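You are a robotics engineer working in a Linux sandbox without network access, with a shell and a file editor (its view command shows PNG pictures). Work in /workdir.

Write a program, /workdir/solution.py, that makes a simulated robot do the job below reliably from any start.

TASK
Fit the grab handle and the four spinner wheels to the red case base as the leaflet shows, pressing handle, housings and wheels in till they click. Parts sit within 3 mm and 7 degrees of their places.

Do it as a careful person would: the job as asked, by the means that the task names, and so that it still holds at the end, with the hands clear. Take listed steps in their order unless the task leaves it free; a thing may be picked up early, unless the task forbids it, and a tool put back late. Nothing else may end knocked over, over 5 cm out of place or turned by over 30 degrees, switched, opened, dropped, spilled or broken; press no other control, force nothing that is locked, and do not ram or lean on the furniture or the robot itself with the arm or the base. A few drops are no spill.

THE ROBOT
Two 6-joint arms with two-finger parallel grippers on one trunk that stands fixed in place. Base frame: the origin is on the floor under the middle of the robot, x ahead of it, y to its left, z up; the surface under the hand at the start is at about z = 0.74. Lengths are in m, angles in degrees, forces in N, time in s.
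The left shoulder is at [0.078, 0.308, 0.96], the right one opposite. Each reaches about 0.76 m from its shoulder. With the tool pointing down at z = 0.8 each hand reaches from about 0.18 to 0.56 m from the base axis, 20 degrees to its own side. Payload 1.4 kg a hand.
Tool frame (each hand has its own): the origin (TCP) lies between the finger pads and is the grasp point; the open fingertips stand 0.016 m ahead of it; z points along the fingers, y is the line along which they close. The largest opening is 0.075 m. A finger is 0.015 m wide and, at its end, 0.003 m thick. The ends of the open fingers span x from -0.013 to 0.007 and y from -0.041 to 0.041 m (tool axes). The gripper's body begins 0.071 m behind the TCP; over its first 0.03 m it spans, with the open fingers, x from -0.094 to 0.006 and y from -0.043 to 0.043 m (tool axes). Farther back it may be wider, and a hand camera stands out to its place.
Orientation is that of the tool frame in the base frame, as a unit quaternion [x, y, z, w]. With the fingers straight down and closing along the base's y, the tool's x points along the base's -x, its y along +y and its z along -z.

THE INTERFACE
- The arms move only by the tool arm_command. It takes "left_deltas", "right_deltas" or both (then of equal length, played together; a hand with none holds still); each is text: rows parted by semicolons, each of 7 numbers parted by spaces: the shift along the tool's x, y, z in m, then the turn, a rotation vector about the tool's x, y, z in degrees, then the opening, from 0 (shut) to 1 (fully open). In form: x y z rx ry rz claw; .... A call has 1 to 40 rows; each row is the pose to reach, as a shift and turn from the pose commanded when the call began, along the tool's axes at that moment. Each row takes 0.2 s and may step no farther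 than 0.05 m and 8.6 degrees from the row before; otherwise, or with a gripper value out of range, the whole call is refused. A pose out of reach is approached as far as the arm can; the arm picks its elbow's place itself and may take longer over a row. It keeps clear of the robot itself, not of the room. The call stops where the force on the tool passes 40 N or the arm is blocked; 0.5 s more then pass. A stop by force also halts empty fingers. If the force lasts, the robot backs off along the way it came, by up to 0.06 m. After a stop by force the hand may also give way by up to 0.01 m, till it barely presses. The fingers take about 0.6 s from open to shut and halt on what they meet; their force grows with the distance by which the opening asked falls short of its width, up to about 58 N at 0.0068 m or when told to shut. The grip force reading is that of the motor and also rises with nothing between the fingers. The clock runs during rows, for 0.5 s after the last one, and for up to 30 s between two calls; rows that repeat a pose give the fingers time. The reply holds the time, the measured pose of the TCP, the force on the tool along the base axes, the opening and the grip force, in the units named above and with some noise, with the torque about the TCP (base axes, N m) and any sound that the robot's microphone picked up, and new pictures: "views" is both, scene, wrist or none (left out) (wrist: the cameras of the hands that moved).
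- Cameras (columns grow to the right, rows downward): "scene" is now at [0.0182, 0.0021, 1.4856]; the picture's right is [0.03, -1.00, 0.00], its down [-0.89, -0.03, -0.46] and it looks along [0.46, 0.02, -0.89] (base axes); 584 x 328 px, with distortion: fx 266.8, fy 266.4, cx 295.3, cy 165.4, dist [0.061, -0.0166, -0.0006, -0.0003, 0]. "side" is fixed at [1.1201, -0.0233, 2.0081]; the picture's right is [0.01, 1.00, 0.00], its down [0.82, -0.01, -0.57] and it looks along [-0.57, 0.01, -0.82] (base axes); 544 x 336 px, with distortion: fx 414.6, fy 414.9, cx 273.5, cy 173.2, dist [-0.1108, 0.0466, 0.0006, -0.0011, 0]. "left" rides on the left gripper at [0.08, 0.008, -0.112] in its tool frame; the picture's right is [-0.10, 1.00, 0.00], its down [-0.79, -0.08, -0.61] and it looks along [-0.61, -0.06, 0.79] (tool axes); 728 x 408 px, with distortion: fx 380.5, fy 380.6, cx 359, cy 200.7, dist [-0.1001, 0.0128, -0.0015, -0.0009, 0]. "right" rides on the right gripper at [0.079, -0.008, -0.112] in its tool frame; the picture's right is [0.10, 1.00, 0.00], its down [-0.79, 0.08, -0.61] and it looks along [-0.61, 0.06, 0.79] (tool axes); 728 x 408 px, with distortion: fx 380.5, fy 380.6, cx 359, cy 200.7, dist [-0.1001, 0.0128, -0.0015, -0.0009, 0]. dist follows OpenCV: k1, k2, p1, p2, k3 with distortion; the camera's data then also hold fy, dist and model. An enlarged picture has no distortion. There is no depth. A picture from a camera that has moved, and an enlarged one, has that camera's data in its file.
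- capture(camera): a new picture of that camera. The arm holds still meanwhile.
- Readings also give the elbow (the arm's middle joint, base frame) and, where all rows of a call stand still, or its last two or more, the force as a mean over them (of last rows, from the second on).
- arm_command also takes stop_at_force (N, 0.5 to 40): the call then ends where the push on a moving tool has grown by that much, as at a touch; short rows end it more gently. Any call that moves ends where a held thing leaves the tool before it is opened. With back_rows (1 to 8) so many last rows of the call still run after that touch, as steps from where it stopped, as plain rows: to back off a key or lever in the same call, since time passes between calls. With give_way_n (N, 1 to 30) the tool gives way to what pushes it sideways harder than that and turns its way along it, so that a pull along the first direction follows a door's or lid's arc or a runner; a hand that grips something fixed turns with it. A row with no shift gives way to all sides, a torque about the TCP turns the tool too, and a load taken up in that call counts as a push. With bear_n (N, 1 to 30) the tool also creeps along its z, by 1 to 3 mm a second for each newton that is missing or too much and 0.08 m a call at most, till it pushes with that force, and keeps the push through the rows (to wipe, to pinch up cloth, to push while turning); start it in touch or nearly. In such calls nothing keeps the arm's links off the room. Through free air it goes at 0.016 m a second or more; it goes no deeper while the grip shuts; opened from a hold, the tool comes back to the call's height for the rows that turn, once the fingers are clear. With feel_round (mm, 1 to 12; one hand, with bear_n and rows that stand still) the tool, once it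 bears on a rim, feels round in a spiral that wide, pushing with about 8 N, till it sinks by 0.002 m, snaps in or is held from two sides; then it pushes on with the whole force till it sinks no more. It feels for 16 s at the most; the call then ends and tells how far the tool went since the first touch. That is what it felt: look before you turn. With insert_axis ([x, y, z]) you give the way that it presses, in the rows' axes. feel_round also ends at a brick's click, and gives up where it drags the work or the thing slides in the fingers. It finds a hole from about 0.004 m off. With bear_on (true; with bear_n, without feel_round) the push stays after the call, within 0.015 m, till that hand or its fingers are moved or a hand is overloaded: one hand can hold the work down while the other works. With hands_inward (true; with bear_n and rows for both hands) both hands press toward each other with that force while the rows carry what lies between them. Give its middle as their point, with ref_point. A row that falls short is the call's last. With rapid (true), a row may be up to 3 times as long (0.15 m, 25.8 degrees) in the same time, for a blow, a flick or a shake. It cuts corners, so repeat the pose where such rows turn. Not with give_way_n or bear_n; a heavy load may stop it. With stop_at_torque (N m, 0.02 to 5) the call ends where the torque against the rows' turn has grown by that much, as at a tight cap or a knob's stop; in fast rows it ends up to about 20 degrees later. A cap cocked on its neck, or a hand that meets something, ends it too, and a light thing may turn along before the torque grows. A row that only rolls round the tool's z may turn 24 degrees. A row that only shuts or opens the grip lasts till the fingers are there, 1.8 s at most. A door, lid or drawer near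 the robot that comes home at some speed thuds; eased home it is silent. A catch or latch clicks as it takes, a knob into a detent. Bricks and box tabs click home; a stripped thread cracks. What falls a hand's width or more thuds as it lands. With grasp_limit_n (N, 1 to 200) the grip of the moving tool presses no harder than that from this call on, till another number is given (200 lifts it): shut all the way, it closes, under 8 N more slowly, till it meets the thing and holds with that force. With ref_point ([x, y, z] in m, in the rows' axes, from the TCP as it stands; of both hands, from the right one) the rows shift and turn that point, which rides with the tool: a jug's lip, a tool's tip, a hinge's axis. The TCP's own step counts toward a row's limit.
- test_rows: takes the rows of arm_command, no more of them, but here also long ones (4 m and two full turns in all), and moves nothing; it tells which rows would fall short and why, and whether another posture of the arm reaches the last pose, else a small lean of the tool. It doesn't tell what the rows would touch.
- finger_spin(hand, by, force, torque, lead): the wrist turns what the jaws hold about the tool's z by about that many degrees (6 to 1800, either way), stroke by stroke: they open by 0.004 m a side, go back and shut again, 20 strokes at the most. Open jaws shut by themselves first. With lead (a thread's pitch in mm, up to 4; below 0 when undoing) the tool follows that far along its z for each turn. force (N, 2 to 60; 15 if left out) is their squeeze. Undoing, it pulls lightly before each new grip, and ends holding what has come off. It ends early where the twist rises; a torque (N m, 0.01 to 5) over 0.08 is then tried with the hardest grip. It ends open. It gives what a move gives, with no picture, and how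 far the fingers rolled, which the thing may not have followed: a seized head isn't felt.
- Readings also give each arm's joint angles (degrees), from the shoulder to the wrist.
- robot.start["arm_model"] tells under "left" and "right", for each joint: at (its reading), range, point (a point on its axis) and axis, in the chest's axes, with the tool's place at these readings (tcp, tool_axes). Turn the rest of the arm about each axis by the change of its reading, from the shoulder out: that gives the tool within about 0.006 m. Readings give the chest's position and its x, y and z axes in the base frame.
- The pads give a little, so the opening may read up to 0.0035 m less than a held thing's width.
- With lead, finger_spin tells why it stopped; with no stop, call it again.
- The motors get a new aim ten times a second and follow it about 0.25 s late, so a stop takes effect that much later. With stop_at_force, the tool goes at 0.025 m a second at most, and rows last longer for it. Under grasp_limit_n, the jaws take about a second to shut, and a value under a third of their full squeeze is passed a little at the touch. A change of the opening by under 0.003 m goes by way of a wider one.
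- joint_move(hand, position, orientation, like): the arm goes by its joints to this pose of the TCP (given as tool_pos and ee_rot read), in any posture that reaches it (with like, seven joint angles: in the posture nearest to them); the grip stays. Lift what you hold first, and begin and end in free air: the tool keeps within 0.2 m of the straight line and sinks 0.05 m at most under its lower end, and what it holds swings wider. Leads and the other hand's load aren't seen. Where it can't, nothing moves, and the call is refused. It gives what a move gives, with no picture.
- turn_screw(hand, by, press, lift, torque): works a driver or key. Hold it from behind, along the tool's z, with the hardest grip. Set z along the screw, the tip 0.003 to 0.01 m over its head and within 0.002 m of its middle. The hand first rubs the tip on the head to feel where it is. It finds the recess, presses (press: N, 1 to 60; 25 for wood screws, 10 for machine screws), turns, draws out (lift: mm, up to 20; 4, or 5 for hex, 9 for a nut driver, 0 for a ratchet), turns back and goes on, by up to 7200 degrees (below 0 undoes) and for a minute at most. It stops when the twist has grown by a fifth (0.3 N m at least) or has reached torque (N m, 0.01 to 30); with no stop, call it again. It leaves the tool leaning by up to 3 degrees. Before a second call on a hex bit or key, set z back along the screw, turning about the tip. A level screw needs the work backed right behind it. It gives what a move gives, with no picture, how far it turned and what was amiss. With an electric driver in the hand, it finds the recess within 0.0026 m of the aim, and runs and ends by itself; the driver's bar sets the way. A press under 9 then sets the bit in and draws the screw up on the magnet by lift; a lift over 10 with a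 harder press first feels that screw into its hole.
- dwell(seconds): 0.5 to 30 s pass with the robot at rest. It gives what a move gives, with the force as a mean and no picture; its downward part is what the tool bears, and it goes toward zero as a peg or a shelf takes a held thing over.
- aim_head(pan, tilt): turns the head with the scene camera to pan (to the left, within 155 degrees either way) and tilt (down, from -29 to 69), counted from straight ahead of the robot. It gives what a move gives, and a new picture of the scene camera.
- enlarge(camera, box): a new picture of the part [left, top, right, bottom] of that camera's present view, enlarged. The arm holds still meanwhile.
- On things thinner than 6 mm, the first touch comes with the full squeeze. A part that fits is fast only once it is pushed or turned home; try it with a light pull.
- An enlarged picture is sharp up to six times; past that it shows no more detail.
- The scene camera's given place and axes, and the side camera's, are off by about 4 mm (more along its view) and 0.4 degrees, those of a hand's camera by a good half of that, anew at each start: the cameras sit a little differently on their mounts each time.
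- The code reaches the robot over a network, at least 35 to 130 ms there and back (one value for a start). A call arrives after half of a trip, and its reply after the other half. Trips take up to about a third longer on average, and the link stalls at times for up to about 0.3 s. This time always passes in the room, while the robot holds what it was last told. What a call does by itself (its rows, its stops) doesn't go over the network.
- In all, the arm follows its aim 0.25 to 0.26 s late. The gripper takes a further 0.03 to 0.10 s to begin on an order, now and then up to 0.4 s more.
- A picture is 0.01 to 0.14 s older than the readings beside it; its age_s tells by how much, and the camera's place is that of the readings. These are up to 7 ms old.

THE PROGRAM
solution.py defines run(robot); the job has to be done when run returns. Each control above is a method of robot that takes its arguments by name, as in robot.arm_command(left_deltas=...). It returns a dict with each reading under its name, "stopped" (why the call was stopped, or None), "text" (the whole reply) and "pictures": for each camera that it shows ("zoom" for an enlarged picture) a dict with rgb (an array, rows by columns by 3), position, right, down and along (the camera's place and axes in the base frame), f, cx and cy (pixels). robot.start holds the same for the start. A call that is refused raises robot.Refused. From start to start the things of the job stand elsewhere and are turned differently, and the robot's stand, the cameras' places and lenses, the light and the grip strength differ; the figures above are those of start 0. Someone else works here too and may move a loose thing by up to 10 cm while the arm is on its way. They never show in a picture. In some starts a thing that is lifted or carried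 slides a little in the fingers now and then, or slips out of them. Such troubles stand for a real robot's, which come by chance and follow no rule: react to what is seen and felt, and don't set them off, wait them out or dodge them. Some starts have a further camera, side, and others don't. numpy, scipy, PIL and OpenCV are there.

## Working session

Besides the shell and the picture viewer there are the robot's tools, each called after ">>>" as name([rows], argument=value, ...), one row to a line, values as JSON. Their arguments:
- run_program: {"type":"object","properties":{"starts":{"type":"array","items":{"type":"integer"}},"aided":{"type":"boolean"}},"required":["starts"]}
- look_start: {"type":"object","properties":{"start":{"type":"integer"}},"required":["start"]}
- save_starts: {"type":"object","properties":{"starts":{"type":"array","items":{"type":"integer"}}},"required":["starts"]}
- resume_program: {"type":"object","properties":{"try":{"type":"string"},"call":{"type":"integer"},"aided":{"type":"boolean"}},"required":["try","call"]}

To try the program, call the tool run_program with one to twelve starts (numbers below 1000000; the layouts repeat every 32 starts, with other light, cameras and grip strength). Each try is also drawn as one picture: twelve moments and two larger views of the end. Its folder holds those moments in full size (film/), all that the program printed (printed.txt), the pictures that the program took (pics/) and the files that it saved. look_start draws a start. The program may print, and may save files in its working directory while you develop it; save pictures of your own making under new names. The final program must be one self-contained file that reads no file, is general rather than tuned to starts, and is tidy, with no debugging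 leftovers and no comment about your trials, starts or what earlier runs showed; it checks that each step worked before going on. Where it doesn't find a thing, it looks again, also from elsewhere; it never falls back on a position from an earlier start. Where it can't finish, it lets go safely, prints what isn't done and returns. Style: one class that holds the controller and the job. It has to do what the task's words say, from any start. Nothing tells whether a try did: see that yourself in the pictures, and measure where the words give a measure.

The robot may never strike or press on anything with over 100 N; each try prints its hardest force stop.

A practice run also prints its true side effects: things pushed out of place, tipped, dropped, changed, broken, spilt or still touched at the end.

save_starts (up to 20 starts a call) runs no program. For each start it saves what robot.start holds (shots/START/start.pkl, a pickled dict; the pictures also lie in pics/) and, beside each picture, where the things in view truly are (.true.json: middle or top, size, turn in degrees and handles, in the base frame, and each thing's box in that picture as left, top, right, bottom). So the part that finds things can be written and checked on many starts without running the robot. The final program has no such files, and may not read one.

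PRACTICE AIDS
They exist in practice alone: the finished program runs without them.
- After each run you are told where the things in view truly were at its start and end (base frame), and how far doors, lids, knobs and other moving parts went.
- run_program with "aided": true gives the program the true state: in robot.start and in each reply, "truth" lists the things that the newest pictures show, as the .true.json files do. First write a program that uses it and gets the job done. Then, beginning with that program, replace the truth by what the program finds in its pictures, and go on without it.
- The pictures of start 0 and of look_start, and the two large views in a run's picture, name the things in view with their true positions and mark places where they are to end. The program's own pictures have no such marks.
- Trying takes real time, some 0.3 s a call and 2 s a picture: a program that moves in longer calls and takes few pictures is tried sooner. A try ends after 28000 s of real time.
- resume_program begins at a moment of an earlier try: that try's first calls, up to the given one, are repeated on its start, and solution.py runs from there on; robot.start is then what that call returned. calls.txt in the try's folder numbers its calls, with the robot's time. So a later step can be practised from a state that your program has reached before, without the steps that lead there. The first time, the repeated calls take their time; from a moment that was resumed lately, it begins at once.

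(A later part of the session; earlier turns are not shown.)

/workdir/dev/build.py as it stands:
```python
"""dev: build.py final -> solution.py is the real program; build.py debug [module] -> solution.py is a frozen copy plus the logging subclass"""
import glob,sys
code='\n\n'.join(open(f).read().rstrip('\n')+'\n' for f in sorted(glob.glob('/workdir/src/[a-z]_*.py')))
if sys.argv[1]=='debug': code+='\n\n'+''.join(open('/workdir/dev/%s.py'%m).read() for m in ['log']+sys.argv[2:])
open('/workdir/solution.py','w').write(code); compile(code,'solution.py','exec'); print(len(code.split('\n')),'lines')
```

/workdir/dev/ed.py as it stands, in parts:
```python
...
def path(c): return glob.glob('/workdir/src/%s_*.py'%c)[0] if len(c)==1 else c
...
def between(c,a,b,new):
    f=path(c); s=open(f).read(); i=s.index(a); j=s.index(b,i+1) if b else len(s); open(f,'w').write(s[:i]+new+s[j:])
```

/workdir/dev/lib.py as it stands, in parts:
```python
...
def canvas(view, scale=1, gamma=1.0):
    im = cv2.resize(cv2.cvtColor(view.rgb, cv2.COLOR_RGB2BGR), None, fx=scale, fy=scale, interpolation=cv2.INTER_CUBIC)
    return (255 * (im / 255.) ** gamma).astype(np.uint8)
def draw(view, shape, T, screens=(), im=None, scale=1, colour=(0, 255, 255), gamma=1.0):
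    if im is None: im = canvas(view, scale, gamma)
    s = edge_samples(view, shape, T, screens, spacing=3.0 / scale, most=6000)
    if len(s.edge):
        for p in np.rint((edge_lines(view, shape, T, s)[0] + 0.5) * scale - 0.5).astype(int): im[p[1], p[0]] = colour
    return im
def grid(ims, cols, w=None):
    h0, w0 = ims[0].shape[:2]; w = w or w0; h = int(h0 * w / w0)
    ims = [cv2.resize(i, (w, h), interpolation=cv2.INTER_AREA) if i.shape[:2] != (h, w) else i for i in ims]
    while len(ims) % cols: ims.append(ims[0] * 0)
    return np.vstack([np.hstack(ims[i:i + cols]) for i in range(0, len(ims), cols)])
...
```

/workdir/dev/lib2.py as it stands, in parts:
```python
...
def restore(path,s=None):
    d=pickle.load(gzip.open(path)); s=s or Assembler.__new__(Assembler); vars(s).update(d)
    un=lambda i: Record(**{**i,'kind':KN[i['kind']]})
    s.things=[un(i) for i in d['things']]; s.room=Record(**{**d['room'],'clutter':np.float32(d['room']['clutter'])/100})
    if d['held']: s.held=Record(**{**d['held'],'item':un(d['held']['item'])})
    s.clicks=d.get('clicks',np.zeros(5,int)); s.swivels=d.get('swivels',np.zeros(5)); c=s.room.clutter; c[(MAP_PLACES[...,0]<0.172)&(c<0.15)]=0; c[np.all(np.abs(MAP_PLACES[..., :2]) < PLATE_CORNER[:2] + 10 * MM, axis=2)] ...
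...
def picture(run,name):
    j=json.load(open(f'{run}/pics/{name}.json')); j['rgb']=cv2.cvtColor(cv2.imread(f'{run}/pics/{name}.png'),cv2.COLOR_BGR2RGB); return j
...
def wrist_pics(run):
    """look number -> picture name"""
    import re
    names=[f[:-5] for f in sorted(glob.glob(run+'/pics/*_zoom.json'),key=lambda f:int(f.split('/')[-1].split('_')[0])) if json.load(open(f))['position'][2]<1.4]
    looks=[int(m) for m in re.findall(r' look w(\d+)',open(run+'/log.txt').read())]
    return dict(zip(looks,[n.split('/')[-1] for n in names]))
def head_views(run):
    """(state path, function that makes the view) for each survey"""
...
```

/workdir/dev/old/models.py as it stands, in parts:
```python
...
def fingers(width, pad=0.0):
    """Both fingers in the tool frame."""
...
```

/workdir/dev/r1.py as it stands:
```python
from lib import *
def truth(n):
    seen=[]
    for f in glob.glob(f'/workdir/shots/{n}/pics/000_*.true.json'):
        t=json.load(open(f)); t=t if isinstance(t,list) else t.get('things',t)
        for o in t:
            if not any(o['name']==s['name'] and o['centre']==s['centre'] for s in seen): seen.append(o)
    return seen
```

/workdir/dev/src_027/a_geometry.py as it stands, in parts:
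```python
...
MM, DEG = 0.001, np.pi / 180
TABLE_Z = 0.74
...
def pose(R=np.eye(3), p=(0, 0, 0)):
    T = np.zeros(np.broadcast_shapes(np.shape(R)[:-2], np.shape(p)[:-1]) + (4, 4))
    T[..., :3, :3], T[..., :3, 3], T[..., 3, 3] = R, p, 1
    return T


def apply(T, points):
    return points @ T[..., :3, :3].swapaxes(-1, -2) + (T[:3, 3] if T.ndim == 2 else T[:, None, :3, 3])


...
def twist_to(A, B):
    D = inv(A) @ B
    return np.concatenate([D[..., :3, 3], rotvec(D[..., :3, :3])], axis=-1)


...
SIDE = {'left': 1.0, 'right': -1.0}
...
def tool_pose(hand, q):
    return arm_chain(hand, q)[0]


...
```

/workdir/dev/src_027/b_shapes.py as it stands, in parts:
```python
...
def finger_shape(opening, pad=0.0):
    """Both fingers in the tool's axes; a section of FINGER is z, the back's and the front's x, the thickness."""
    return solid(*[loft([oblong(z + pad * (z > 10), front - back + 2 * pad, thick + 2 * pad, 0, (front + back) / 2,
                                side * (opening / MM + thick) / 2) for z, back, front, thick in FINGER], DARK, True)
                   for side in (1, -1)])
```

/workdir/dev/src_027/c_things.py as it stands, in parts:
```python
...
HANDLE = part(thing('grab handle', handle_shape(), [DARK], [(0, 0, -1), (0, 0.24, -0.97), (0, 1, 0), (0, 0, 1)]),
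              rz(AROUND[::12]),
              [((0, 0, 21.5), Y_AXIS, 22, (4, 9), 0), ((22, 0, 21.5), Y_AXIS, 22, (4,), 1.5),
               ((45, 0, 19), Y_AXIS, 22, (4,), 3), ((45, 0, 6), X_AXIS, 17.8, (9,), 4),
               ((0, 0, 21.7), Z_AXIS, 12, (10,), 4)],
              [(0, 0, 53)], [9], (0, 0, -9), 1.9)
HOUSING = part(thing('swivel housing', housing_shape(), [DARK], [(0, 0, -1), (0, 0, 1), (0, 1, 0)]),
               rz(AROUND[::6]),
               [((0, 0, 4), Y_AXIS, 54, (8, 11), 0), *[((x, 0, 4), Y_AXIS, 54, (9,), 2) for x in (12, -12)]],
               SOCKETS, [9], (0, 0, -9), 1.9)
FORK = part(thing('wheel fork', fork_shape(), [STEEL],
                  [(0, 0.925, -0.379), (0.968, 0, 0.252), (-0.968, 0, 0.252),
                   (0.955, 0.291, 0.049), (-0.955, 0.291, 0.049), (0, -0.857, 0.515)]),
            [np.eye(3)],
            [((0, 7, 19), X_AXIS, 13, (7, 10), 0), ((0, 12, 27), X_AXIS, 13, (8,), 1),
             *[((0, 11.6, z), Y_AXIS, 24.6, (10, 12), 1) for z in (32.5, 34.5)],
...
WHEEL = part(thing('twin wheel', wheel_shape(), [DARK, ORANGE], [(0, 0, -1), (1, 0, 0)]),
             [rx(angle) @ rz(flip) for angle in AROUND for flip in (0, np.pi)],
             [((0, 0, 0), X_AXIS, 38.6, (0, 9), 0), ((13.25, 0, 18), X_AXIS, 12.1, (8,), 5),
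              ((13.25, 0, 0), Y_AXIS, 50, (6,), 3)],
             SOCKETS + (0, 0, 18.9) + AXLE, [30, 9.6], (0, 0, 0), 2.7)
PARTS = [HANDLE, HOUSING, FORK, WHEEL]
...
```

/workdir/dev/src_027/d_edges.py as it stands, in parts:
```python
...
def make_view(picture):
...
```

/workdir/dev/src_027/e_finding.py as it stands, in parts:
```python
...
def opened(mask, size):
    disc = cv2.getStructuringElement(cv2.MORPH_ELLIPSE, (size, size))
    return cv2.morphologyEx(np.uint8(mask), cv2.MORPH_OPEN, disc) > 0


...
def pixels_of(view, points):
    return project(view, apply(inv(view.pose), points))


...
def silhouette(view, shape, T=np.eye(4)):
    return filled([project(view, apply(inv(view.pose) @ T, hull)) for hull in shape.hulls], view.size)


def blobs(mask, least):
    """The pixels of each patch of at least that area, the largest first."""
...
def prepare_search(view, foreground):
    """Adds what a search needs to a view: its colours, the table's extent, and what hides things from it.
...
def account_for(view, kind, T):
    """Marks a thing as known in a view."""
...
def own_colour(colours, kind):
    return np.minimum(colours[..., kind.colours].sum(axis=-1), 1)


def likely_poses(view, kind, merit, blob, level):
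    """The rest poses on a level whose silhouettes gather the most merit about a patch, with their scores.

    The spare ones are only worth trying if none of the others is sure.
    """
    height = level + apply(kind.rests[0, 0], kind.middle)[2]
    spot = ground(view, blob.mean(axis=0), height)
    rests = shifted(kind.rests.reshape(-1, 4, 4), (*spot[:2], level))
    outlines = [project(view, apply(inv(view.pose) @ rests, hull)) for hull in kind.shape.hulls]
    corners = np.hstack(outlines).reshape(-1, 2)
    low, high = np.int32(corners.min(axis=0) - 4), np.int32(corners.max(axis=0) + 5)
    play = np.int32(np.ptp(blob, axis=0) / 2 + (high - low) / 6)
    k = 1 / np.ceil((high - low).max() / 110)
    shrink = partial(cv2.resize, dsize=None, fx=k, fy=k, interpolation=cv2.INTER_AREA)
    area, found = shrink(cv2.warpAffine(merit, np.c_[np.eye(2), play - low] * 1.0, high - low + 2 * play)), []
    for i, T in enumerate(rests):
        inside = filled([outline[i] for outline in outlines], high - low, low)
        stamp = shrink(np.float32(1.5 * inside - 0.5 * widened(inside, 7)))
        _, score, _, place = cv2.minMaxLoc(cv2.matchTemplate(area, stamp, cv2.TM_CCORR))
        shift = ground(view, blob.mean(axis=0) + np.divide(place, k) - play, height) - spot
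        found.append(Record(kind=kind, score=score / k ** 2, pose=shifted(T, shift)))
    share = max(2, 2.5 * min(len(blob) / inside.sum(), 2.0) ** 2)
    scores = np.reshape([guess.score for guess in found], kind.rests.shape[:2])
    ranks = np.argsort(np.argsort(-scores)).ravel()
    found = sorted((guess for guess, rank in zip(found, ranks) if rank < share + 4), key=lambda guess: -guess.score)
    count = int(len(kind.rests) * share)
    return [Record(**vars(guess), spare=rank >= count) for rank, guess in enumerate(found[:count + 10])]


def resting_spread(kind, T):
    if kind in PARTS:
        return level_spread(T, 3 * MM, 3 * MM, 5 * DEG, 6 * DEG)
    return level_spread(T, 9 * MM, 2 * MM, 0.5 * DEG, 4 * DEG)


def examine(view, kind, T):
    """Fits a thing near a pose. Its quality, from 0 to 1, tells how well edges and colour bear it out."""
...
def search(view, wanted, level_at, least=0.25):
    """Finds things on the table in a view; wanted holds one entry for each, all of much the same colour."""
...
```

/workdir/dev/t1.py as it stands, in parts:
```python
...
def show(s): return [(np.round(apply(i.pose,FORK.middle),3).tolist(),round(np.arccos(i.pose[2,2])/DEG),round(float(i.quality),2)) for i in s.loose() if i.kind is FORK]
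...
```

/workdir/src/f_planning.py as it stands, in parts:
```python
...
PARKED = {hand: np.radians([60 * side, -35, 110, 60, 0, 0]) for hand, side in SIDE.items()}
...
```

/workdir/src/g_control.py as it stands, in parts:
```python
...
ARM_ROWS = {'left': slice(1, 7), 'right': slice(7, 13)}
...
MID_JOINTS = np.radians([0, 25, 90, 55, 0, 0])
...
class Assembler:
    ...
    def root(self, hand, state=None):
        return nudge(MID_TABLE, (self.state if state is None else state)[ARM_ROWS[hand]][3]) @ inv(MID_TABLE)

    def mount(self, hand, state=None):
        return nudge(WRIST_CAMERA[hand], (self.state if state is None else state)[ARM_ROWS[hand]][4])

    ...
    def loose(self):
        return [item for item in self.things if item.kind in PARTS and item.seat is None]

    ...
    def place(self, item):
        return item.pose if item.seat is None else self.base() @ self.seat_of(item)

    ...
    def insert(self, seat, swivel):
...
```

```bash
cd /workdir/runs/030_start41; python3 ../../dev/mont.py /tmp/m.png 3 520 1 w045.jpg w047.jpg w048.jpg w049.jpg w050.jpg w052.jpg; cat ../../src/c_things.py; cat ../../dev/a3.py
```

```text
# ---------------------------------------------------------------- the kinds of things

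FULL_OPENING = 0.075
LEAST_PLAY = 3 * MM
WIDEST_GRIP = FULL_OPENING - 2 * LEAST_PLAY
PADS = pose(p=(0, 0, 0.009))
AROUND = np.radians(np.arange(0, 360, 15))


def thing(name, shape, colours, downs=((0, 0, -1),), yaws=AROUND, top=0):
    """downs are the ways in which it can rest, the likeliest first; top is the height at which parts can lie on it.

    Its rest poses are centred over the origin.
    """
    corners = np.vstack(shape.hulls)
    middle = (corners.min(axis=0) + corners.max(axis=0)) / 2
    rests = []
    for down in downs:
        R = aligning(down, -Z_AXIS)
        rests.append(pose(rz(yaws)) @ pose(R, (*-(R @ middle)[:2], -(corners @ R[2]).min())))
    return Record(name=name, shape=shape, colours=list(colours), count=1, middle=middle, rests=np.array(rests),
                  top=top * MM, points=surface(shape), extent=np.ptp(corners, axis=0),
                  size=2 * norm(corners - middle, axis=1).max())


def fingers_fit(points, width):
    """Whether the fingers can shut on this width and touch nothing else of a part (points in the tool's axes)."""
    x, y, z = points.T / MM
    depths, *sections = np.transpose(FINGER)
    back, front, thick = (np.interp(z, depths, section) for section in sections)
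    proud = np.abs(y) - width / 2 / MM
    within = (z < depths[-1] + 1.5) & (x > back - 1.5) & (x < front + 1.5) & (proud < thick + LEAST_PLAY / MM)
    return z.min() > -54 and not np.any(within & (proud > 0.8))


def grips_of(kind, holds):
    """Tool poses in a part's axes. Those that its symmetries turn into one another share a sort.

    A hold is: the middle between the touched faces, their normal, their distance, how far ahead of the TCP that
    middle may lie, and the risk of holding there.
    """
    def key(T):
        return tuple(np.rint(T[:3].ravel() * 1e3 + 0.123).astype(int))
    grips, points = {}, kind.points[::2]
    for middle, normal, width, depths, risk in holds:
        frame = pose(aligning(Y_AXIS, normal), np.multiply(middle, MM))
        for angle, flip, depth in product(AROUND, (0, np.pi), depths):
            grip = backed(frame @ pose(ry(angle) @ rz(flip)), depth * MM)
            if key(grip) not in grips and fingers_fit(apply(inv(grip), points), width * MM):
                extra = 0.3 * depths.index(depth)
                grips.update({key(T): (T, width * MM, risk + extra, len(grips)) for T in kind.symmetries @ grip})
    poses, widths, risks, sorts = map(np.array, zip(*grips.values()))
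    return Record(poses=poses, widths=widths, risks=risks, sorts=np.unique(sorts, return_inverse=True)[1])


def part(kind, symmetries, holds, seats, mouths, tip, catch, clicks=True):
    """mouths are the heights over its seat at which it enters something, tip is the point that enters, and catch is
    by how much that may miss for the chamfers to lead it in.
    """
    kind.symmetries, kind.seats = pose(np.array(symmetries)), pose(p=np.multiply(seats, MM))
    kind.mouths, kind.tip, kind.catch, kind.clicks = np.multiply(mouths, MM), np.multiply(tip, MM), catch * MM, clicks
    kind.count, kind.grips = len(seats), grips_of(kind, holds)
    return kind


SOCKETS = np.c_[CORNERS * (112, 57), np.full(4, 53)]
AXLE = np.array([0, 12.9, 32])

BASE = thing('case base', base_shape(), [RED], yaws=AROUND / 2, top=44)
LEAFLET = thing('leaflet', leaflet_shape(), [CREAM, STEEL, DARK, RED, ORANGE], yaws=np.radians(np.arange(-50, 51, 5)))
STANDS = [thing('fork stand', fork_stand_shape(), [CREAM], yaws=AROUND[::2] / 4, top=6),
          thing('wheel stand', wheel_stand_shape(), [CREAM], yaws=AROUND / 2, top=6)]
HANDLE = part(thing('grab handle', handle_shape(), [DARK], [(0, 0, -1), (0, 0.24, -0.97), (0, 1, 0), (0, 0, 1)]),
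              rz(AROUND[::12]),
              [((0, 0, 21.5), Y_AXIS, 22, (4, 9), 0), ((22, 0, 21.5), Y_AXIS, 22, (4,), 1.5),
               ((45, 0, 19), Y_AXIS, 22, (4,), 3), ((45, 0, 6), X_AXIS, 17.8, (9,), 4),
               ((0, 0, 21.7), Z_AXIS, 12, (10,), 4)],
              [(0, 0, 53)], [9], (0, 0, -9), 1.9)
HOUSING = part(thing('swivel housing', housing_shape(), [DARK], [(0, 0, -1), (0, 0, 1), (0, 1, 0)]),
               rz(AROUND[::6]),
               [((0, 0, 4), Y_AXIS, 54, (8, 11), 0), *[((x, 0, 4), Y_AXIS, 54, (9,), 2) for x in (12, -12)]],
               SOCKETS, [9], (0, 0, -9), 1.9)
FORK = part(thing('wheel fork', fork_shape(), [STEEL],
                  [(0, 0.925, -0.379), (0.968, 0, 0.252), (-0.968, 0, 0.252),
                   (0.955, 0.291, 0.049), (-0.955, 0.291, 0.049), (0, -0.857, 0.515)]),
            [np.eye(3)],
            [((0, 7, 19), X_AXIS, 13, (7, 10), 0), ((0, 12, 27), X_AXIS, 13, (8,), 1),
             *[((0, 11.6, z), Y_AXIS, 24.6, (10, 12), 1) for z in (32.5, 34.5)],
             *[((0, 0, 2.5), R[0], 29.2, (9, 11.5), 3) for R in rz(AROUND[:12])],
             *[((0, 0, -12), R[0], 10, (10, 12), 2) for R in rz(AROUND[:12])]],
            SOCKETS + (0, 0, 18.9), [18.5], (0, 0, -18.5), 3, clicks=False)
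WHEEL = part(thing('twin wheel', wheel_shape(), [DARK, ORANGE], [(0, 0, -1), (1, 0, 0)]),
             [rx(angle) @ rz(flip) for angle in AROUND for flip in (0, np.pi)],
             [((0, 0, 0), X_AXIS, 38.6, (0, 9), 0), ((13.25, 0, 18), X_AXIS, 12.1, (8,), 5),
              ((13.25, 0, 0), Y_AXIS, 50, (6,), 3)],
             SOCKETS + (0, 0, 18.9) + AXLE, [30, 9.6], (0, 0, 0), 2.7)
PARTS = [HANDLE, HOUSING, FORK, WHEEL]
SWIVELLING = [FORK, WHEEL]

# The five places on the base where parts are stacked, and what goes on each from the bottom up.
STACK_PLACES = np.vstack([HOUSING.seats, HANDLE.seats])[:, :3, 3]
STACK_KINDS = [[HOUSING, FORK, WHEEL]] * 4 + [[HANDLE]]


def stack_of(T):
    """The stack nearest to a pose in the base's axes."""
    return norm(STACK_PLACES[:, :2] - T[:2, 3], axis=1).argmin()


def swivelled(seat, yaw):
    return turned_about(seat, STACK_PLACES[stack_of(seat)], yaw)


def covers(item, point):
    """Whether a point lies over a thing that stands upright."""
    return np.all(np.abs(apply(inv(item.pose), point) - item.kind.middle)[:2] < item.kind.extent[:2] / 2)


def near(T, kind, other):
    return norm(apply(T, kind.middle) - other[:3, 3]) < kind.size / 2 + 0.07
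from lib2 import *
run=sys.argv[1]
for call in map(int,sys.argv[2:]):
    p=[f for f in sorted(glob.glob('/workdir/runs/%s/state*.pk'%run)) if int(f[-7:-3])<=call][-1]; s=restore(p)
    row=[l.split() for l in open('/workdir/runs/%s/trace.txt'%run) if int(l.split()[0])<=call][-1]; h='left' if row[1]=='l' else 'right'; a=np.radians(np.array(row[2:],float)).reshape(4,6)
    off,gain=s.state[ARM_ROWS[h]][:2]; q=a[3]+off+gain*(a[3]-MID_JOINTS); T=s.root(h)@tool_pose(h,q)
    it=min((i for i in s.things if i.kind in PARTS),key=lambda i:norm(s.place(i)[:3,3]-T[:3,3])); s.map_room(leaving=it)
    print(call,row[0],'q',q/DEG,'offsets',off/DEG,'tcp',T[:3,3].round(3).tolist(),'lag',(a[1]-a[2])/DEG)
    for w in (0.039,0.025) if it.kind is FORK else (0.07,):
        f,sp,r=hand_spheres(h,q[None],np.array([w]),s.root(h)); c=clearance(s.room.field,sp[0])-r; g=sp[0,:,2]-TABLE_Z-r; cf=clearance(s.room.field,f[0]); loc=lambda P:(apply(inv(T),P)*1e3).round().tolist()
        print('  w',w,'finger h %.1f'%((f[0,:,2].min()-TABLE_Z)*1e3),'finger c',[(round(cf[k]*1e3),loc(f[0,k])) for k in np.argsort(cf)[:2]],'body',[(round(c[k]*1e3),loc(sp[0,k]),r[k]) for k in np.argsort(c)[:3]],'table',[(round(g[k]*1e3),loc(sp[0,k])) for k in np.argsort(g)[:1]])
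```

View /tmp/m.png

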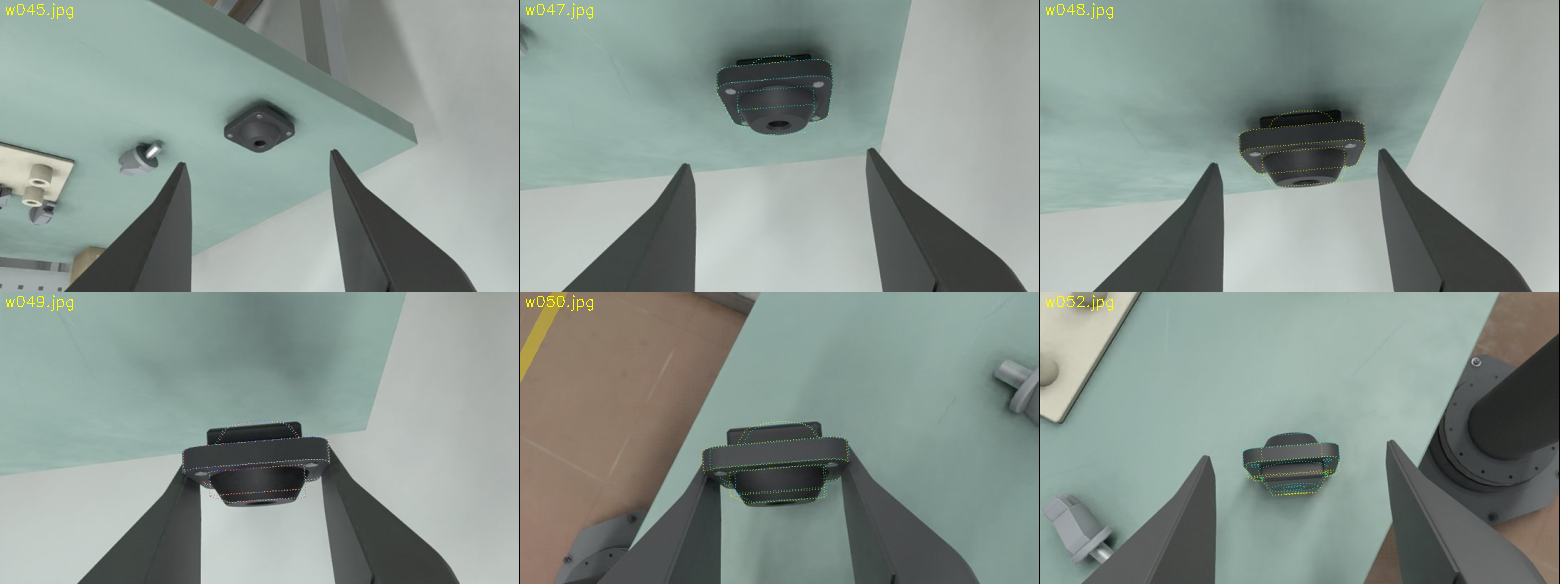

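```bash
cd /workdir; cat dev/lib2.py; ls dev; ls runs/030_start41/pics | sed -n 1,30p | tr '\n' ' '; ls runs/030_start41/*.pk
```

```text
"""dev: offline Assembler from a dumped state"""
import sys; sys.path.insert(0,'/workdir/dev')
from r1 import *
import gzip
KN={k.name:k for k in PARTS+STANDS+[BASE,LEAFLET]}
def restore(path,s=None):
    d=pickle.load(gzip.open(path)); s=s or Assembler.__new__(Assembler); vars(s).update(d)
    un=lambda i: Record(**{**i,'kind':KN[i['kind']]})
    s.things=[un(i) for i in d['things']]; s.room=Record(**{**d['room'],'clutter':np.float32(d['room']['clutter'])/100})
    if d['held']: s.held=Record(**{**d['held'],'item':un(d['held']['item'])})
    s.clicks=d.get('clicks',np.zeros(5,int)); s.swivels=d.get('swivels',np.zeros(5)); c=s.room.clutter; c[(MAP_PLACES[...,0]<0.172)&(c<0.15)]=0; c[np.all(np.abs(MAP_PLACES[..., :2]) < PLATE_CORNER[:2] + 10 * MM, axis=2)]=0.14; s.maps={}; s.rescues=d.get('rescues',8); s.map_room(); return s
def state_of(n):
    if n==15: return '/workdir/runs/023_start15/state0079.pk'
    if n in (3,8,9,10,11,12,13,14): return sorted(glob.glob('/workdir/runs/019_start%d/state*.pk'%n))[1+(n==11)]
    return sorted(glob.glob('/workdir/runs/012_start%d/state*.pk'%n if n else '/workdir/runs/011_start0/state0033.pk'))[-1]
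def picture(run,name):
    j=json.load(open(f'{run}/pics/{name}.json')); j['rgb']=cv2.cvtColor(cv2.imread(f'{run}/pics/{name}.png'),cv2.COLOR_BGR2RGB); return j
def tilt_of(T): return np.arccos(np.clip(-T[2,2],-1,1))/DEG
def wrist_pics(run):
    """look number -> picture name"""
    import re
    names=[f[:-5] for f in sorted(glob.glob(run+'/pics/*_zoom.json'),key=lambda f:int(f.split('/')[-1].split('_')[0])) if json.load(open(f))['position'][2]<1.4]
    looks=[int(m) for m in re.findall(r' look w(\d+)',open(run+'/log.txt').read())]
    return dict(zip(looks,[n.split('/')[-1] for n in names]))
def head_views(run):
    """(state path, function that makes the view) for each survey"""
    names=[f[:-5].split('/')[-1] for f in sorted(glob.glob(run+'/pics/*_zoom.json'),key=lambda f:int(f.split('/')[-1].split('_')[0])) if json.load(open(f))['position'][2]>1.4]
    out=[]
    for k,p in enumerate(sorted(glob.glob(run+'/state*.pk'))):
        six=names[6*k:6*k+6]
        def make(six=six):
            v=make_view(joined([picture(run,n) for n in six],HEAD_FIELD)); prepare_search(v,np.any([arm_mask(v,h,PARKED[h]) for h in SIDE],axis=0)); return v
        out.append((p,make))
    return out
__pycache__
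a1.py
a2.py
a3.py
a4.py
a5.py
a6.py
a7.py
before.py
blind.py
both.sh
brief.py
build.py
d1.py
d2.py
ed.py
lib.py
lib2.py
log.py
mont.py
old
only_prepare.py
p1.py
p2.py
p3.py
p4.py
p5.py
probe1.py
probe2.py
r1.py
resume.py
resume.sh
snaps.py
span.sh
src_013
src_014
src_023
src_024
src_026
src_027
stats.py
t1.py
t2.py
unused.py
208_zoom.json 208_zoom.png 214_zoom.json 214_zoom.png 215_zoom.json 215_zoom.png 216_zoom.json 216_zoom.png 217_zoom.json 217_zoom.png 218_zoom.json 218_zoom.png 219_zoom.json 219_zoom.png 221_zoom.json 221_zoom.png 225_zoom.json 225_zoom.png 226_zoom.json 226_zoom.png 227_zoom.json 227_zoom.png 228_zoom.json 228_zoom.png 229_zoom.json 229_zoom.png 230_zoom.json 230_zoom.png 232_zoom.json 232_zoom.png runs/030_start41/state0191.pk
runs/030_start41/state0201.pk
runs/030_start41/state0229.pk
runs/030_start41/state0243.pk
runs/030_start41/state0269.pk
```

```bash
cd /workdir; cat > dev/q1.py <<'E'
from lib2 import *
run='/workdir/runs/030_start41'; s=restore(run+'/state0191.pk')
def wview(s,run,name,call):
    row=[l.split() for l in open(run+'/trace.txt') if int(l.split()[0])<=call][-1]; h='left' if row[1]=='l' else 'right'; a=np.radians(np.array(row[2:],float)).reshape(4,6)
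    off,gain=s.state[ARM_ROWS[h]][:2]; q=a[3]+off+gain*(a[3]-MID_JOINTS); T=s.root(h)@tool_pose(h,q)
    v=make_view(picture(run,name)); v.hand=h; v.pose=T@s.mount(h); v.fingers=finger_shape(0.075,pad=1.0); v.screens=[apply(inv(s.mount(h)),v.fingers.faces)]
    prepare_search(v,silhouette(v,v.fingers,T)); return v
if __name__=='__main__':
    v=wview(s,run,wrist_pics(run)[45],193); kind=HOUSING
    for it in s.things: account_for(v,it.kind,s.place(it))
    own=own_colour(v.colours,kind)*~v.taken; merit=np.float32(own-(1-own)*np.where(v.veiled,.1,1))
    for blob in list(blobs(opened((own>.75)&v.table,5),300))[:1]:
        for g in likely_poses(v,kind,merit,blob,TABLE_Z):
            f=examine(v,kind,g.pose); print('up %.0f'%(np.arccos(g.pose[2,2].clip(-1,1))/DEG),'score %.0f'%g.score,g.spare,'q %.2f'%f.quality,'up %.0f'%(np.arccos(f.pose[2,2].clip(-1,1))/DEG),f.pose[:3,3].round(3).tolist())
E
cd dev; python3 q1.py
```

```text
up 180 score 4436 False q 0.42 up 179 [0.325, 0.613, 0.759]
up 180 score 4436 False q 0.42 up 179 [0.325, 0.613, 0.759]
up 180 score 4436 False q 0.40 up 179 [0.325, 0.613, 0.759]
up 180 score 4436 False q 0.42 up 179 [0.326, 0.613, 0.759]
up 180 score 4386 False q 0.41 up 179 [0.325, 0.613, 0.759]
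up 180 score 4386 False q 0.42 up 179 [0.325, 0.613, 0.759]
up 180 score 4386 True q 0.40 up 179 [0.325, 0.612, 0.759]
up 0 score 4311 True q 0.58 up 1 [0.322, 0.611, 0.754]
up 0 score 4311 True q 0.58 up 1 [0.322, 0.611, 0.754]
up 0 score 4311 True q 0.58 up 1 [0.322, 0.611, 0.754]
up 0 score 4311 True q 0.58 up 1 [0.322, 0.611, 0.754]
up 0 score 4223 True q 0.59 up 1 [0.322, 0.611, 0.754]
up 0 score 4223 True q 0.57 up 1 [0.323, 0.611, 0.754]
up 0 score 4223 True q 0.57 up 1 [0.323, 0.611, 0.754]
up 90 score 3596 True q 0.13 up 95 [0.309, 0.603, 0.766]
up 90 score 3567 True q 0.14 up 90 [0.304, 0.6, 0.762]
```

```bash
cd /workdir; python3 - <<'E'
import sys; sys.path.insert(0,'/workdir/dev'); from ed import *
between('e',"    found = sorted((guess for guess, rank in zip(found, ranks)","def resting_spread",'''    order = [i for i in np.lexsort((-scores.ravel(), ranks > 0)) if ranks[i] < share + 4]
    count = int(len(kind.rests) * (share + 1)) - 1
    return [Record(**vars(found[i]), spare=place >= count) for place, i in enumerate(order[:count + 10])]


''')
sub('e',"    The spare ones are only worth trying if none of the others is sure.","    The best for each way of resting come first; the spare ones are only worth trying if none of the others is sure.")
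E
awk 'length>120' src/*.py; cd dev; python3 q1.py; for f in t1 t2 d1 d2 a5 a6 a7; do echo "== $f"; head -c 700 $f.py; echo; done; nproc
```

```text
up 180 score 4436 False q 0.42 up 179 [0.325, 0.613, 0.759]
up 0 score 4311 False q 0.58 up 1 [0.322, 0.611, 0.754]
up 90 score 3596 False q 0.13 up 95 [0.309, 0.603, 0.766]
up 180 score 4436 False q 0.42 up 179 [0.325, 0.613, 0.759]
up 180 score 4436 False q 0.40 up 179 [0.325, 0.613, 0.759]
up 180 score 4436 False q 0.42 up 179 [0.326, 0.613, 0.759]
up 180 score 4386 False q 0.41 up 179 [0.325, 0.613, 0.759]
up 180 score 4386 False q 0.42 up 179 [0.325, 0.613, 0.759]
up 180 score 4386 True q 0.40 up 179 [0.325, 0.612, 0.759]
up 0 score 4311 True q 0.58 up 1 [0.322, 0.611, 0.754]
up 0 score 4311 True q 0.58 up 1 [0.322, 0.611, 0.754]
up 0 score 4311 True q 0.58 up 1 [0.322, 0.611, 0.754]
up 0 score 4223 True q 0.59 up 1 [0.322, 0.611, 0.754]
up 0 score 4223 True q 0.57 up 1 [0.323, 0.611, 0.754]
up 0 score 4223 True q 0.57 up 1 [0.323, 0.611, 0.754]
up 90 score 3567 True q 0.14 up 90 [0.304, 0.6, 0.762]
up 90 score 3544 True q 0.14 up 94 [0.306, 0.603, 0.768]
up 90 score 3536 True q 0.16 up 104 [0.308, 0.606, 0.768]
== t1
from lib2 import *
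import time
run='/workdir/runs/026_start22'
W=wrist_pics(run); log=open(run+'/log.txt').read(); import re
def show(s): return [(np.round(apply(i.pose,FORK.middle),3).tolist(),round(np.arccos(i.pose[2,2])/DEG),round(float(i.quality),2)) for i in s.loose() if i.kind is FORK]
for n in (107,109,110,112,113,115,116,118,120,122):
    call=int(re.search(r' look w%03d call (\d+)'%n,log)[1])
    s=restore([f for f in sorted(glob.glob(run+'/state*.pk')) if int(f[-7:-3])<=call][-1])
    row=[l.split() for l in open(run+'/trace.txt') if int(l.split()[0])<=call][-1]; h='left'; a=np.radians(np.array(row[2:],float)).reshape(4,6)
    off,gain=s.state[ARM_ROWS[h]][:2]; T=s.root(h)@tool_pos
== t2
from lib2 import *
import time
for run in sys.argv[1:]:
  for p,make in head_views(run)[1::9]:
    s=restore(p); v=make(); t=time.time()
    if s.held: continue
    for i in s.things: account_for(v,i.kind,s.place(i))
    f=search(v,[HANDLE,HOUSING,WHEEL],s.level_at)+search(v,[FORK],s.level_at)
    print(run[-11:],p[-7:-3],[(x.kind.name,x.pose[:3,3].round(2).tolist(),round(float(x.quality),2)) for x in f],'%.1fs'%(time.time()-t),end=' | ')
  print()

== d1
import sys; sys.path.insert(0,'/workdir/dev')
from r1 import *
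FIELD=np.array([-1,-.31,.9,.45])
def sv(n): return make_view(joined([load(f'/workdir/runs/006_start{n}/tile{i}{j}.pkl') for i in range(3) for j in range(2)],FIELD))
ims=[]
for n in (1,2,5,6):
    t=time.time(); v=sv(n); t1=time.time(); prepare_search(v,np.zeros(v.size[::-1],bool)); t2=time.time()
    pal=np.array([(0,0,0),(255,120,0),(0,0,255),(0,150,255),(255,255,255),(0,160,0)],np.float32)
    cm=np.uint8(v.colours[...,:6]@pal); cm[~v.table]//=2
    F=[]; ts=[]
    for wanted in ([BASE],[LEAFLET],STANDS,[HANDLE]+[HOUSING]*4+[WHEEL]*4,[FORK]*4):
        t3=time.time(); F+=search(v,wanted,lambda v,b:TABLE_Z); ts.append(time.time(
== d2
import sys; sys.path.insert(0,'/workdir/dev')
from r1 import *
FIELD=np.array([-1,-.31,.9,.45])
def sv(n): return make_view(joined([load(f'/workdir/runs/006_start{n}/tile{i}{j}.pkl') for i in range(3) for j in range(2)],FIELD))
def truepose(o,kind):
    best=None
    if abs(o['tilt']-68)<14: R=rz(o['yaw']*DEG)@rx(-o['tilt']*DEG); return pose(R,np.array(o['centre'])-R@kind.middle)
if __name__=='__main__':
  ims=[]
  for n,off in ((1,(-.006,-.002,0)),(2,(-.003,0,0))):
    v=sv(n); prepare_search(v,np.zeros(v.size[::-1],bool))
    for o in truth(n):
        if o['name']!='wheel fork' or truepose(o,FORK) is None: continue
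        T=shifted(truepose(o,FORK),off); f=examine(v,FORK,T); print(n,o['c
== a5
from lib2 import *
import re
for run in sorted(glob.glob('/workdir/runs/02[3467]_start*')):
    ps=sorted(glob.glob(run+'/state*.pk')); d=pickle.load(gzip.open(ps[-1])); s=Assembler.__new__(Assembler); s.state=d['state']
    out={}
    for l in open(run+'/trace.txt'):
        r=l.split(); h='left' if r[1]=='l' else 'right'; a=np.radians(np.array(r[2:],float)).reshape(4,6)
        off,gain=s.state[ARM_ROWS[h]][:2]; T=s.root(h)@tool_pose(h,a[3]+off+gain*(a[3]-MID_JOINTS)); N=tool_pose(h,a[1])
        t=twist_to(N,T); out.setdefault(h,[]).append((round(norm(t[:3])*1e3),int(r[0]),round(norm(t[3:])/DEG)))
    print(run[14:],{h[0]:sorted(v)[-3:] for h,v in out.items()},re.findall(r'STOPPED.*blocke
== a6
import glob,re,sys
for d in sorted(glob.glob('/workdir/runs/019_*')+glob.glob('/workdir/runs/023_*')):
    txt=open(d+'/log.txt').read()
    for seg in txt.split('PLAN')[1:]:
        if sys.argv[1] not in seg.split('\n')[0] or 'seat final' not in seg: continue
        w=re.search(r'grip w(\d+)',seg)[1]; t=re.findall(r'onward \S+ tilt (\d+)',seg)[-1]
        tail=seg[seg.index('seat final'):]; k=[m.end() for m in re.finditer(r'trim .*\n',tail)]; tail=tail[k[-1]:] if k else ''
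        out=[]
        for l in tail.split('\n'):
            l=l.strip()
            if l.startswith('off'): v=l[5:-1].split(); out.append('%s'%v[2] if len(out)<2 else '%s(%s,%s)'%(v[2],v[0],v[1]))
            elif l.st
== a7
from lib2 import *
import re
def boxd(P,x0=0.15,z1=0.88):
    d=np.stack([P[...,0]-x0,np.abs(P[...,1])-0.425,P[...,2]-z1],-1)
    return norm(np.maximum(d,0),axis=-1)+np.minimum(d.max(-1),0)
def comps(h,T,w):
    g=np.linspace(-1,1,7); cube=np.array(list(product(g*.014,g*.014,-.015+g*.014)))
    cam=apply(T@WRIST_CAMERA[h],cube)
    f=apply(T,finger_shape(w).faces.reshape(-1,3)); 
    A=finger_shape(w).edges; f=apply(T,np.linspace(A[:,:3],A[:,3:6],8).reshape(-1,3))
    rail=apply(T,np.array(list(product(np.linspace(-94,6,8),np.linspace(-43,43,8),(-71,-85,-101))))*MM)
    return 'cam %3.0f fing %3.0f rail %3.0f'%(boxd(cam).min()*1e3,boxd(f).min()*1e3,boxd(rail).min()*1e3),min(boxd(cam).min(),
2
```

```bash
cd /workdir; cat > dev/q2.py <<'E'
from lib2 import *
import lib2,time
for h,sd in SIDE.items(): PARKED[h][:]=np.radians([45*sd,-35,135,40,0,0])
for run in sorted(glob.glob('/workdir/runs/%s_start*'%sys.argv[1])):
    p,make=head_views(run)[1]; s=restore(p); v=make(); t=time.time(); old=s.loose(); s.things=[i for i in s.things if i.kind not in PARTS]
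    for i in s.things: account_for(v,i.kind,s.place(i))
    f=search(v,[HANDLE]+[HOUSING,WHEEL]*4,s.level_at)+search(v,[FORK]*4,s.level_at); out=[]
    for i in old:
        c=[x for x in f if x.kind is i.kind and norm(apply(x.pose,x.kind.middle)-apply(i.pose,i.kind.middle))<0.015]
        if not c: out.append('LOST '+i.kind.name); continue
        a=norm(twist_to(i.pose@i.kind.symmetries,c[0].pose)[:,3:],axis=1).min()/DEG
        if a>20: out.append('%s turned %.0f q %.2f -> %.2f'%(i.kind.name,a,i.quality,c[0].quality))
    print(run[-11:],len(old),len(f),out,'%.0fs'%(time.time()-t),flush=True)
E
cd dev; (python3 q2.py 029 > /tmp/q29.txt 2>&1 &) ; python3 q2.py 026; python3 q2.py 027; cat /tmp/q29.txt
```

```text
026_start16 13 13 [] 19s
026_start17 13 13 [] 40s
026_start18 13 13 [] 30s
026_start19 13 13 [] 28s
026_start20 13 13 [] 22s
026_start21 13 13 [] 31s
026_start22 13 13 ['wheel fork turned 140 q 0.27 -> 0.43'] 31s
026_start23 13 13 ['LOST wheel fork'] 14s
027_start33 13 13 [] 22s
027_start34 13 13 [] 15s
027_start37 13 13 [] 11s
027_start43 13 13 [] 31s
027_start47 13 13 [] 32s
027_start53 13 13 ['LOST wheel fork'] 24s
027_start54 13 13 ['wheel fork turned 143 q 0.29 -> 0.45'] 18s
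027_start55 13 13 [] 14s
029_start35 13 13 [] 17s
029_start36 13 13 [] 25s
029_start38 13 13 [] 29s
029_start40 13 13 [] 17s
029_start41 12 12 [] 18s
029_start42 13 13 [] 29s
029_start44 13 13 [] 30s
029_start45 13 13 [] 28s
```

```bash
cd /workdir/dev; cat > q3.py <<'E'
from lib2 import *
for h,sd in SIDE.items(): PARKED[h][:]=np.radians([45*sd,-35,135,40,0,0])
ims=[]
for run in ('/workdir/runs/026_start23','/workdir/runs/027_start53'):
    p,make=head_views(run)[1]; s=restore(p); v=make(); old=[i for i in s.loose() if i.kind is FORK]; s.things=[i for i in s.things if i.kind is not FORK]
    for i in s.things: account_for(v,i.kind,s.place(i))
    f=search(v,[FORK]*4,s.level_at); show=lambda L:[(apply(i.pose,FORK.middle).round(3).tolist(),round(float(i.quality),2),round(np.arccos(i.pose[2,2])/DEG)) for i in L]
    print(run[-11:]); print(' old',sorted(show(old))); print(' new',sorted(show(f)))
    i=max(old,key=lambda i:min(norm(apply(x.pose,FORK.middle)-apply(i.pose,FORK.middle)) for x in f)); c=pixels_of(v,apply(i.pose,FORK.middle)[None])[0].astype(int)
    for L in (old,f):
        im=canvas(v,4)
        for x in L: draw(v,FORK.shape,inv(v.pose)@x.pose,im=im,scale=4)
        ims.append(im[max(4*c[1]-200,0):max(4*c[1]-200,0)+400,4*c[0]-250:4*c[0]+250])
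cv2.imwrite('/tmp/m.png',grid(ims,2))
E
python3 q3.py
```

```text
026_start23
 old [([0.48, 0.342, 0.753], 0.38, 67), ([0.499, -0.065, 0.798], 0.42, 64), ([0.553, 0.041, 0.754], 0.4, 70), ([0.611, 0.199, 0.753], 0.4, 67)]
 new [([0.48, 0.342, 0.753], 0.37, 67), ([0.529, -0.069, 0.753], 0.42, 65), ([0.554, 0.04, 0.754], 0.41, 69), ([0.609, 0.199, 0.754], 0.42, 62)]
027_start53
 old [([0.475, 0.383, 0.77], 0.37, 33), ([0.525, 0.455, 0.754], 0.39, 70), ([0.534, 0.212, 0.754], 0.37, 67), ([0.54, 0.047, 0.754], 0.35, 66)]
 new [([0.489, 0.395, 0.764], 0.26, 128), ([0.526, 0.455, 0.753], 0.4, 68), ([0.534, 0.212, 0.754], 0.41, 65), ([0.54, 0.047, 0.754], 0.39, 67)]
```

View /tmp/m.png

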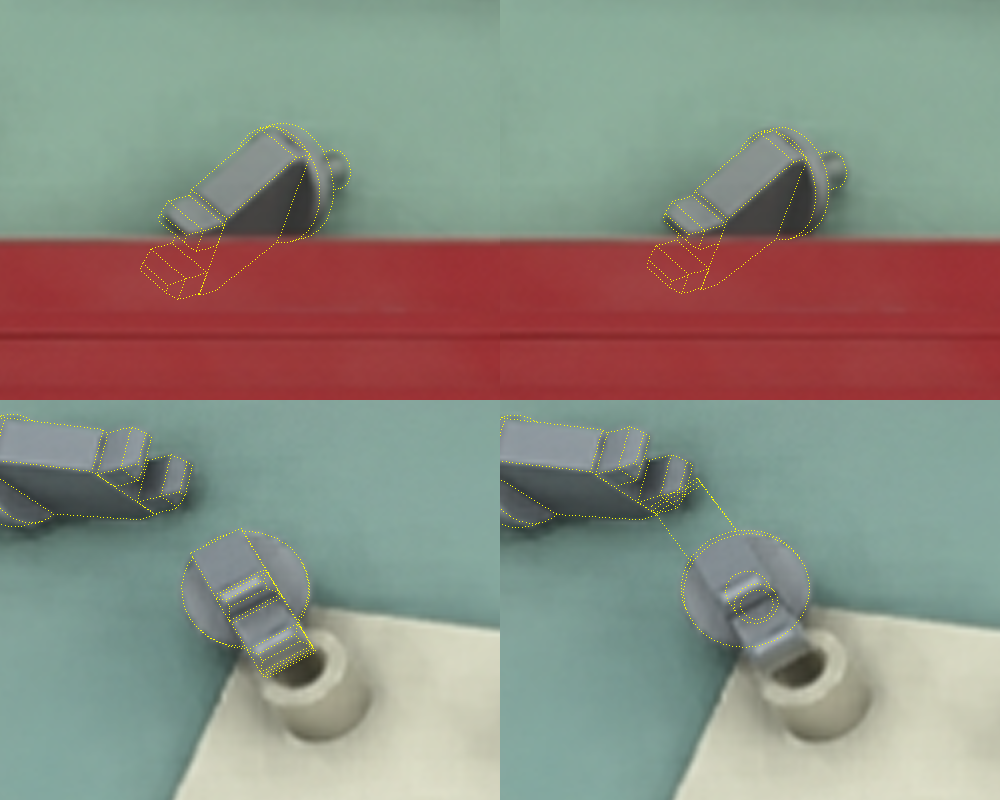

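```bash
cd /workdir; python3 dev/build.py debug
```

```text
2185 lines
```

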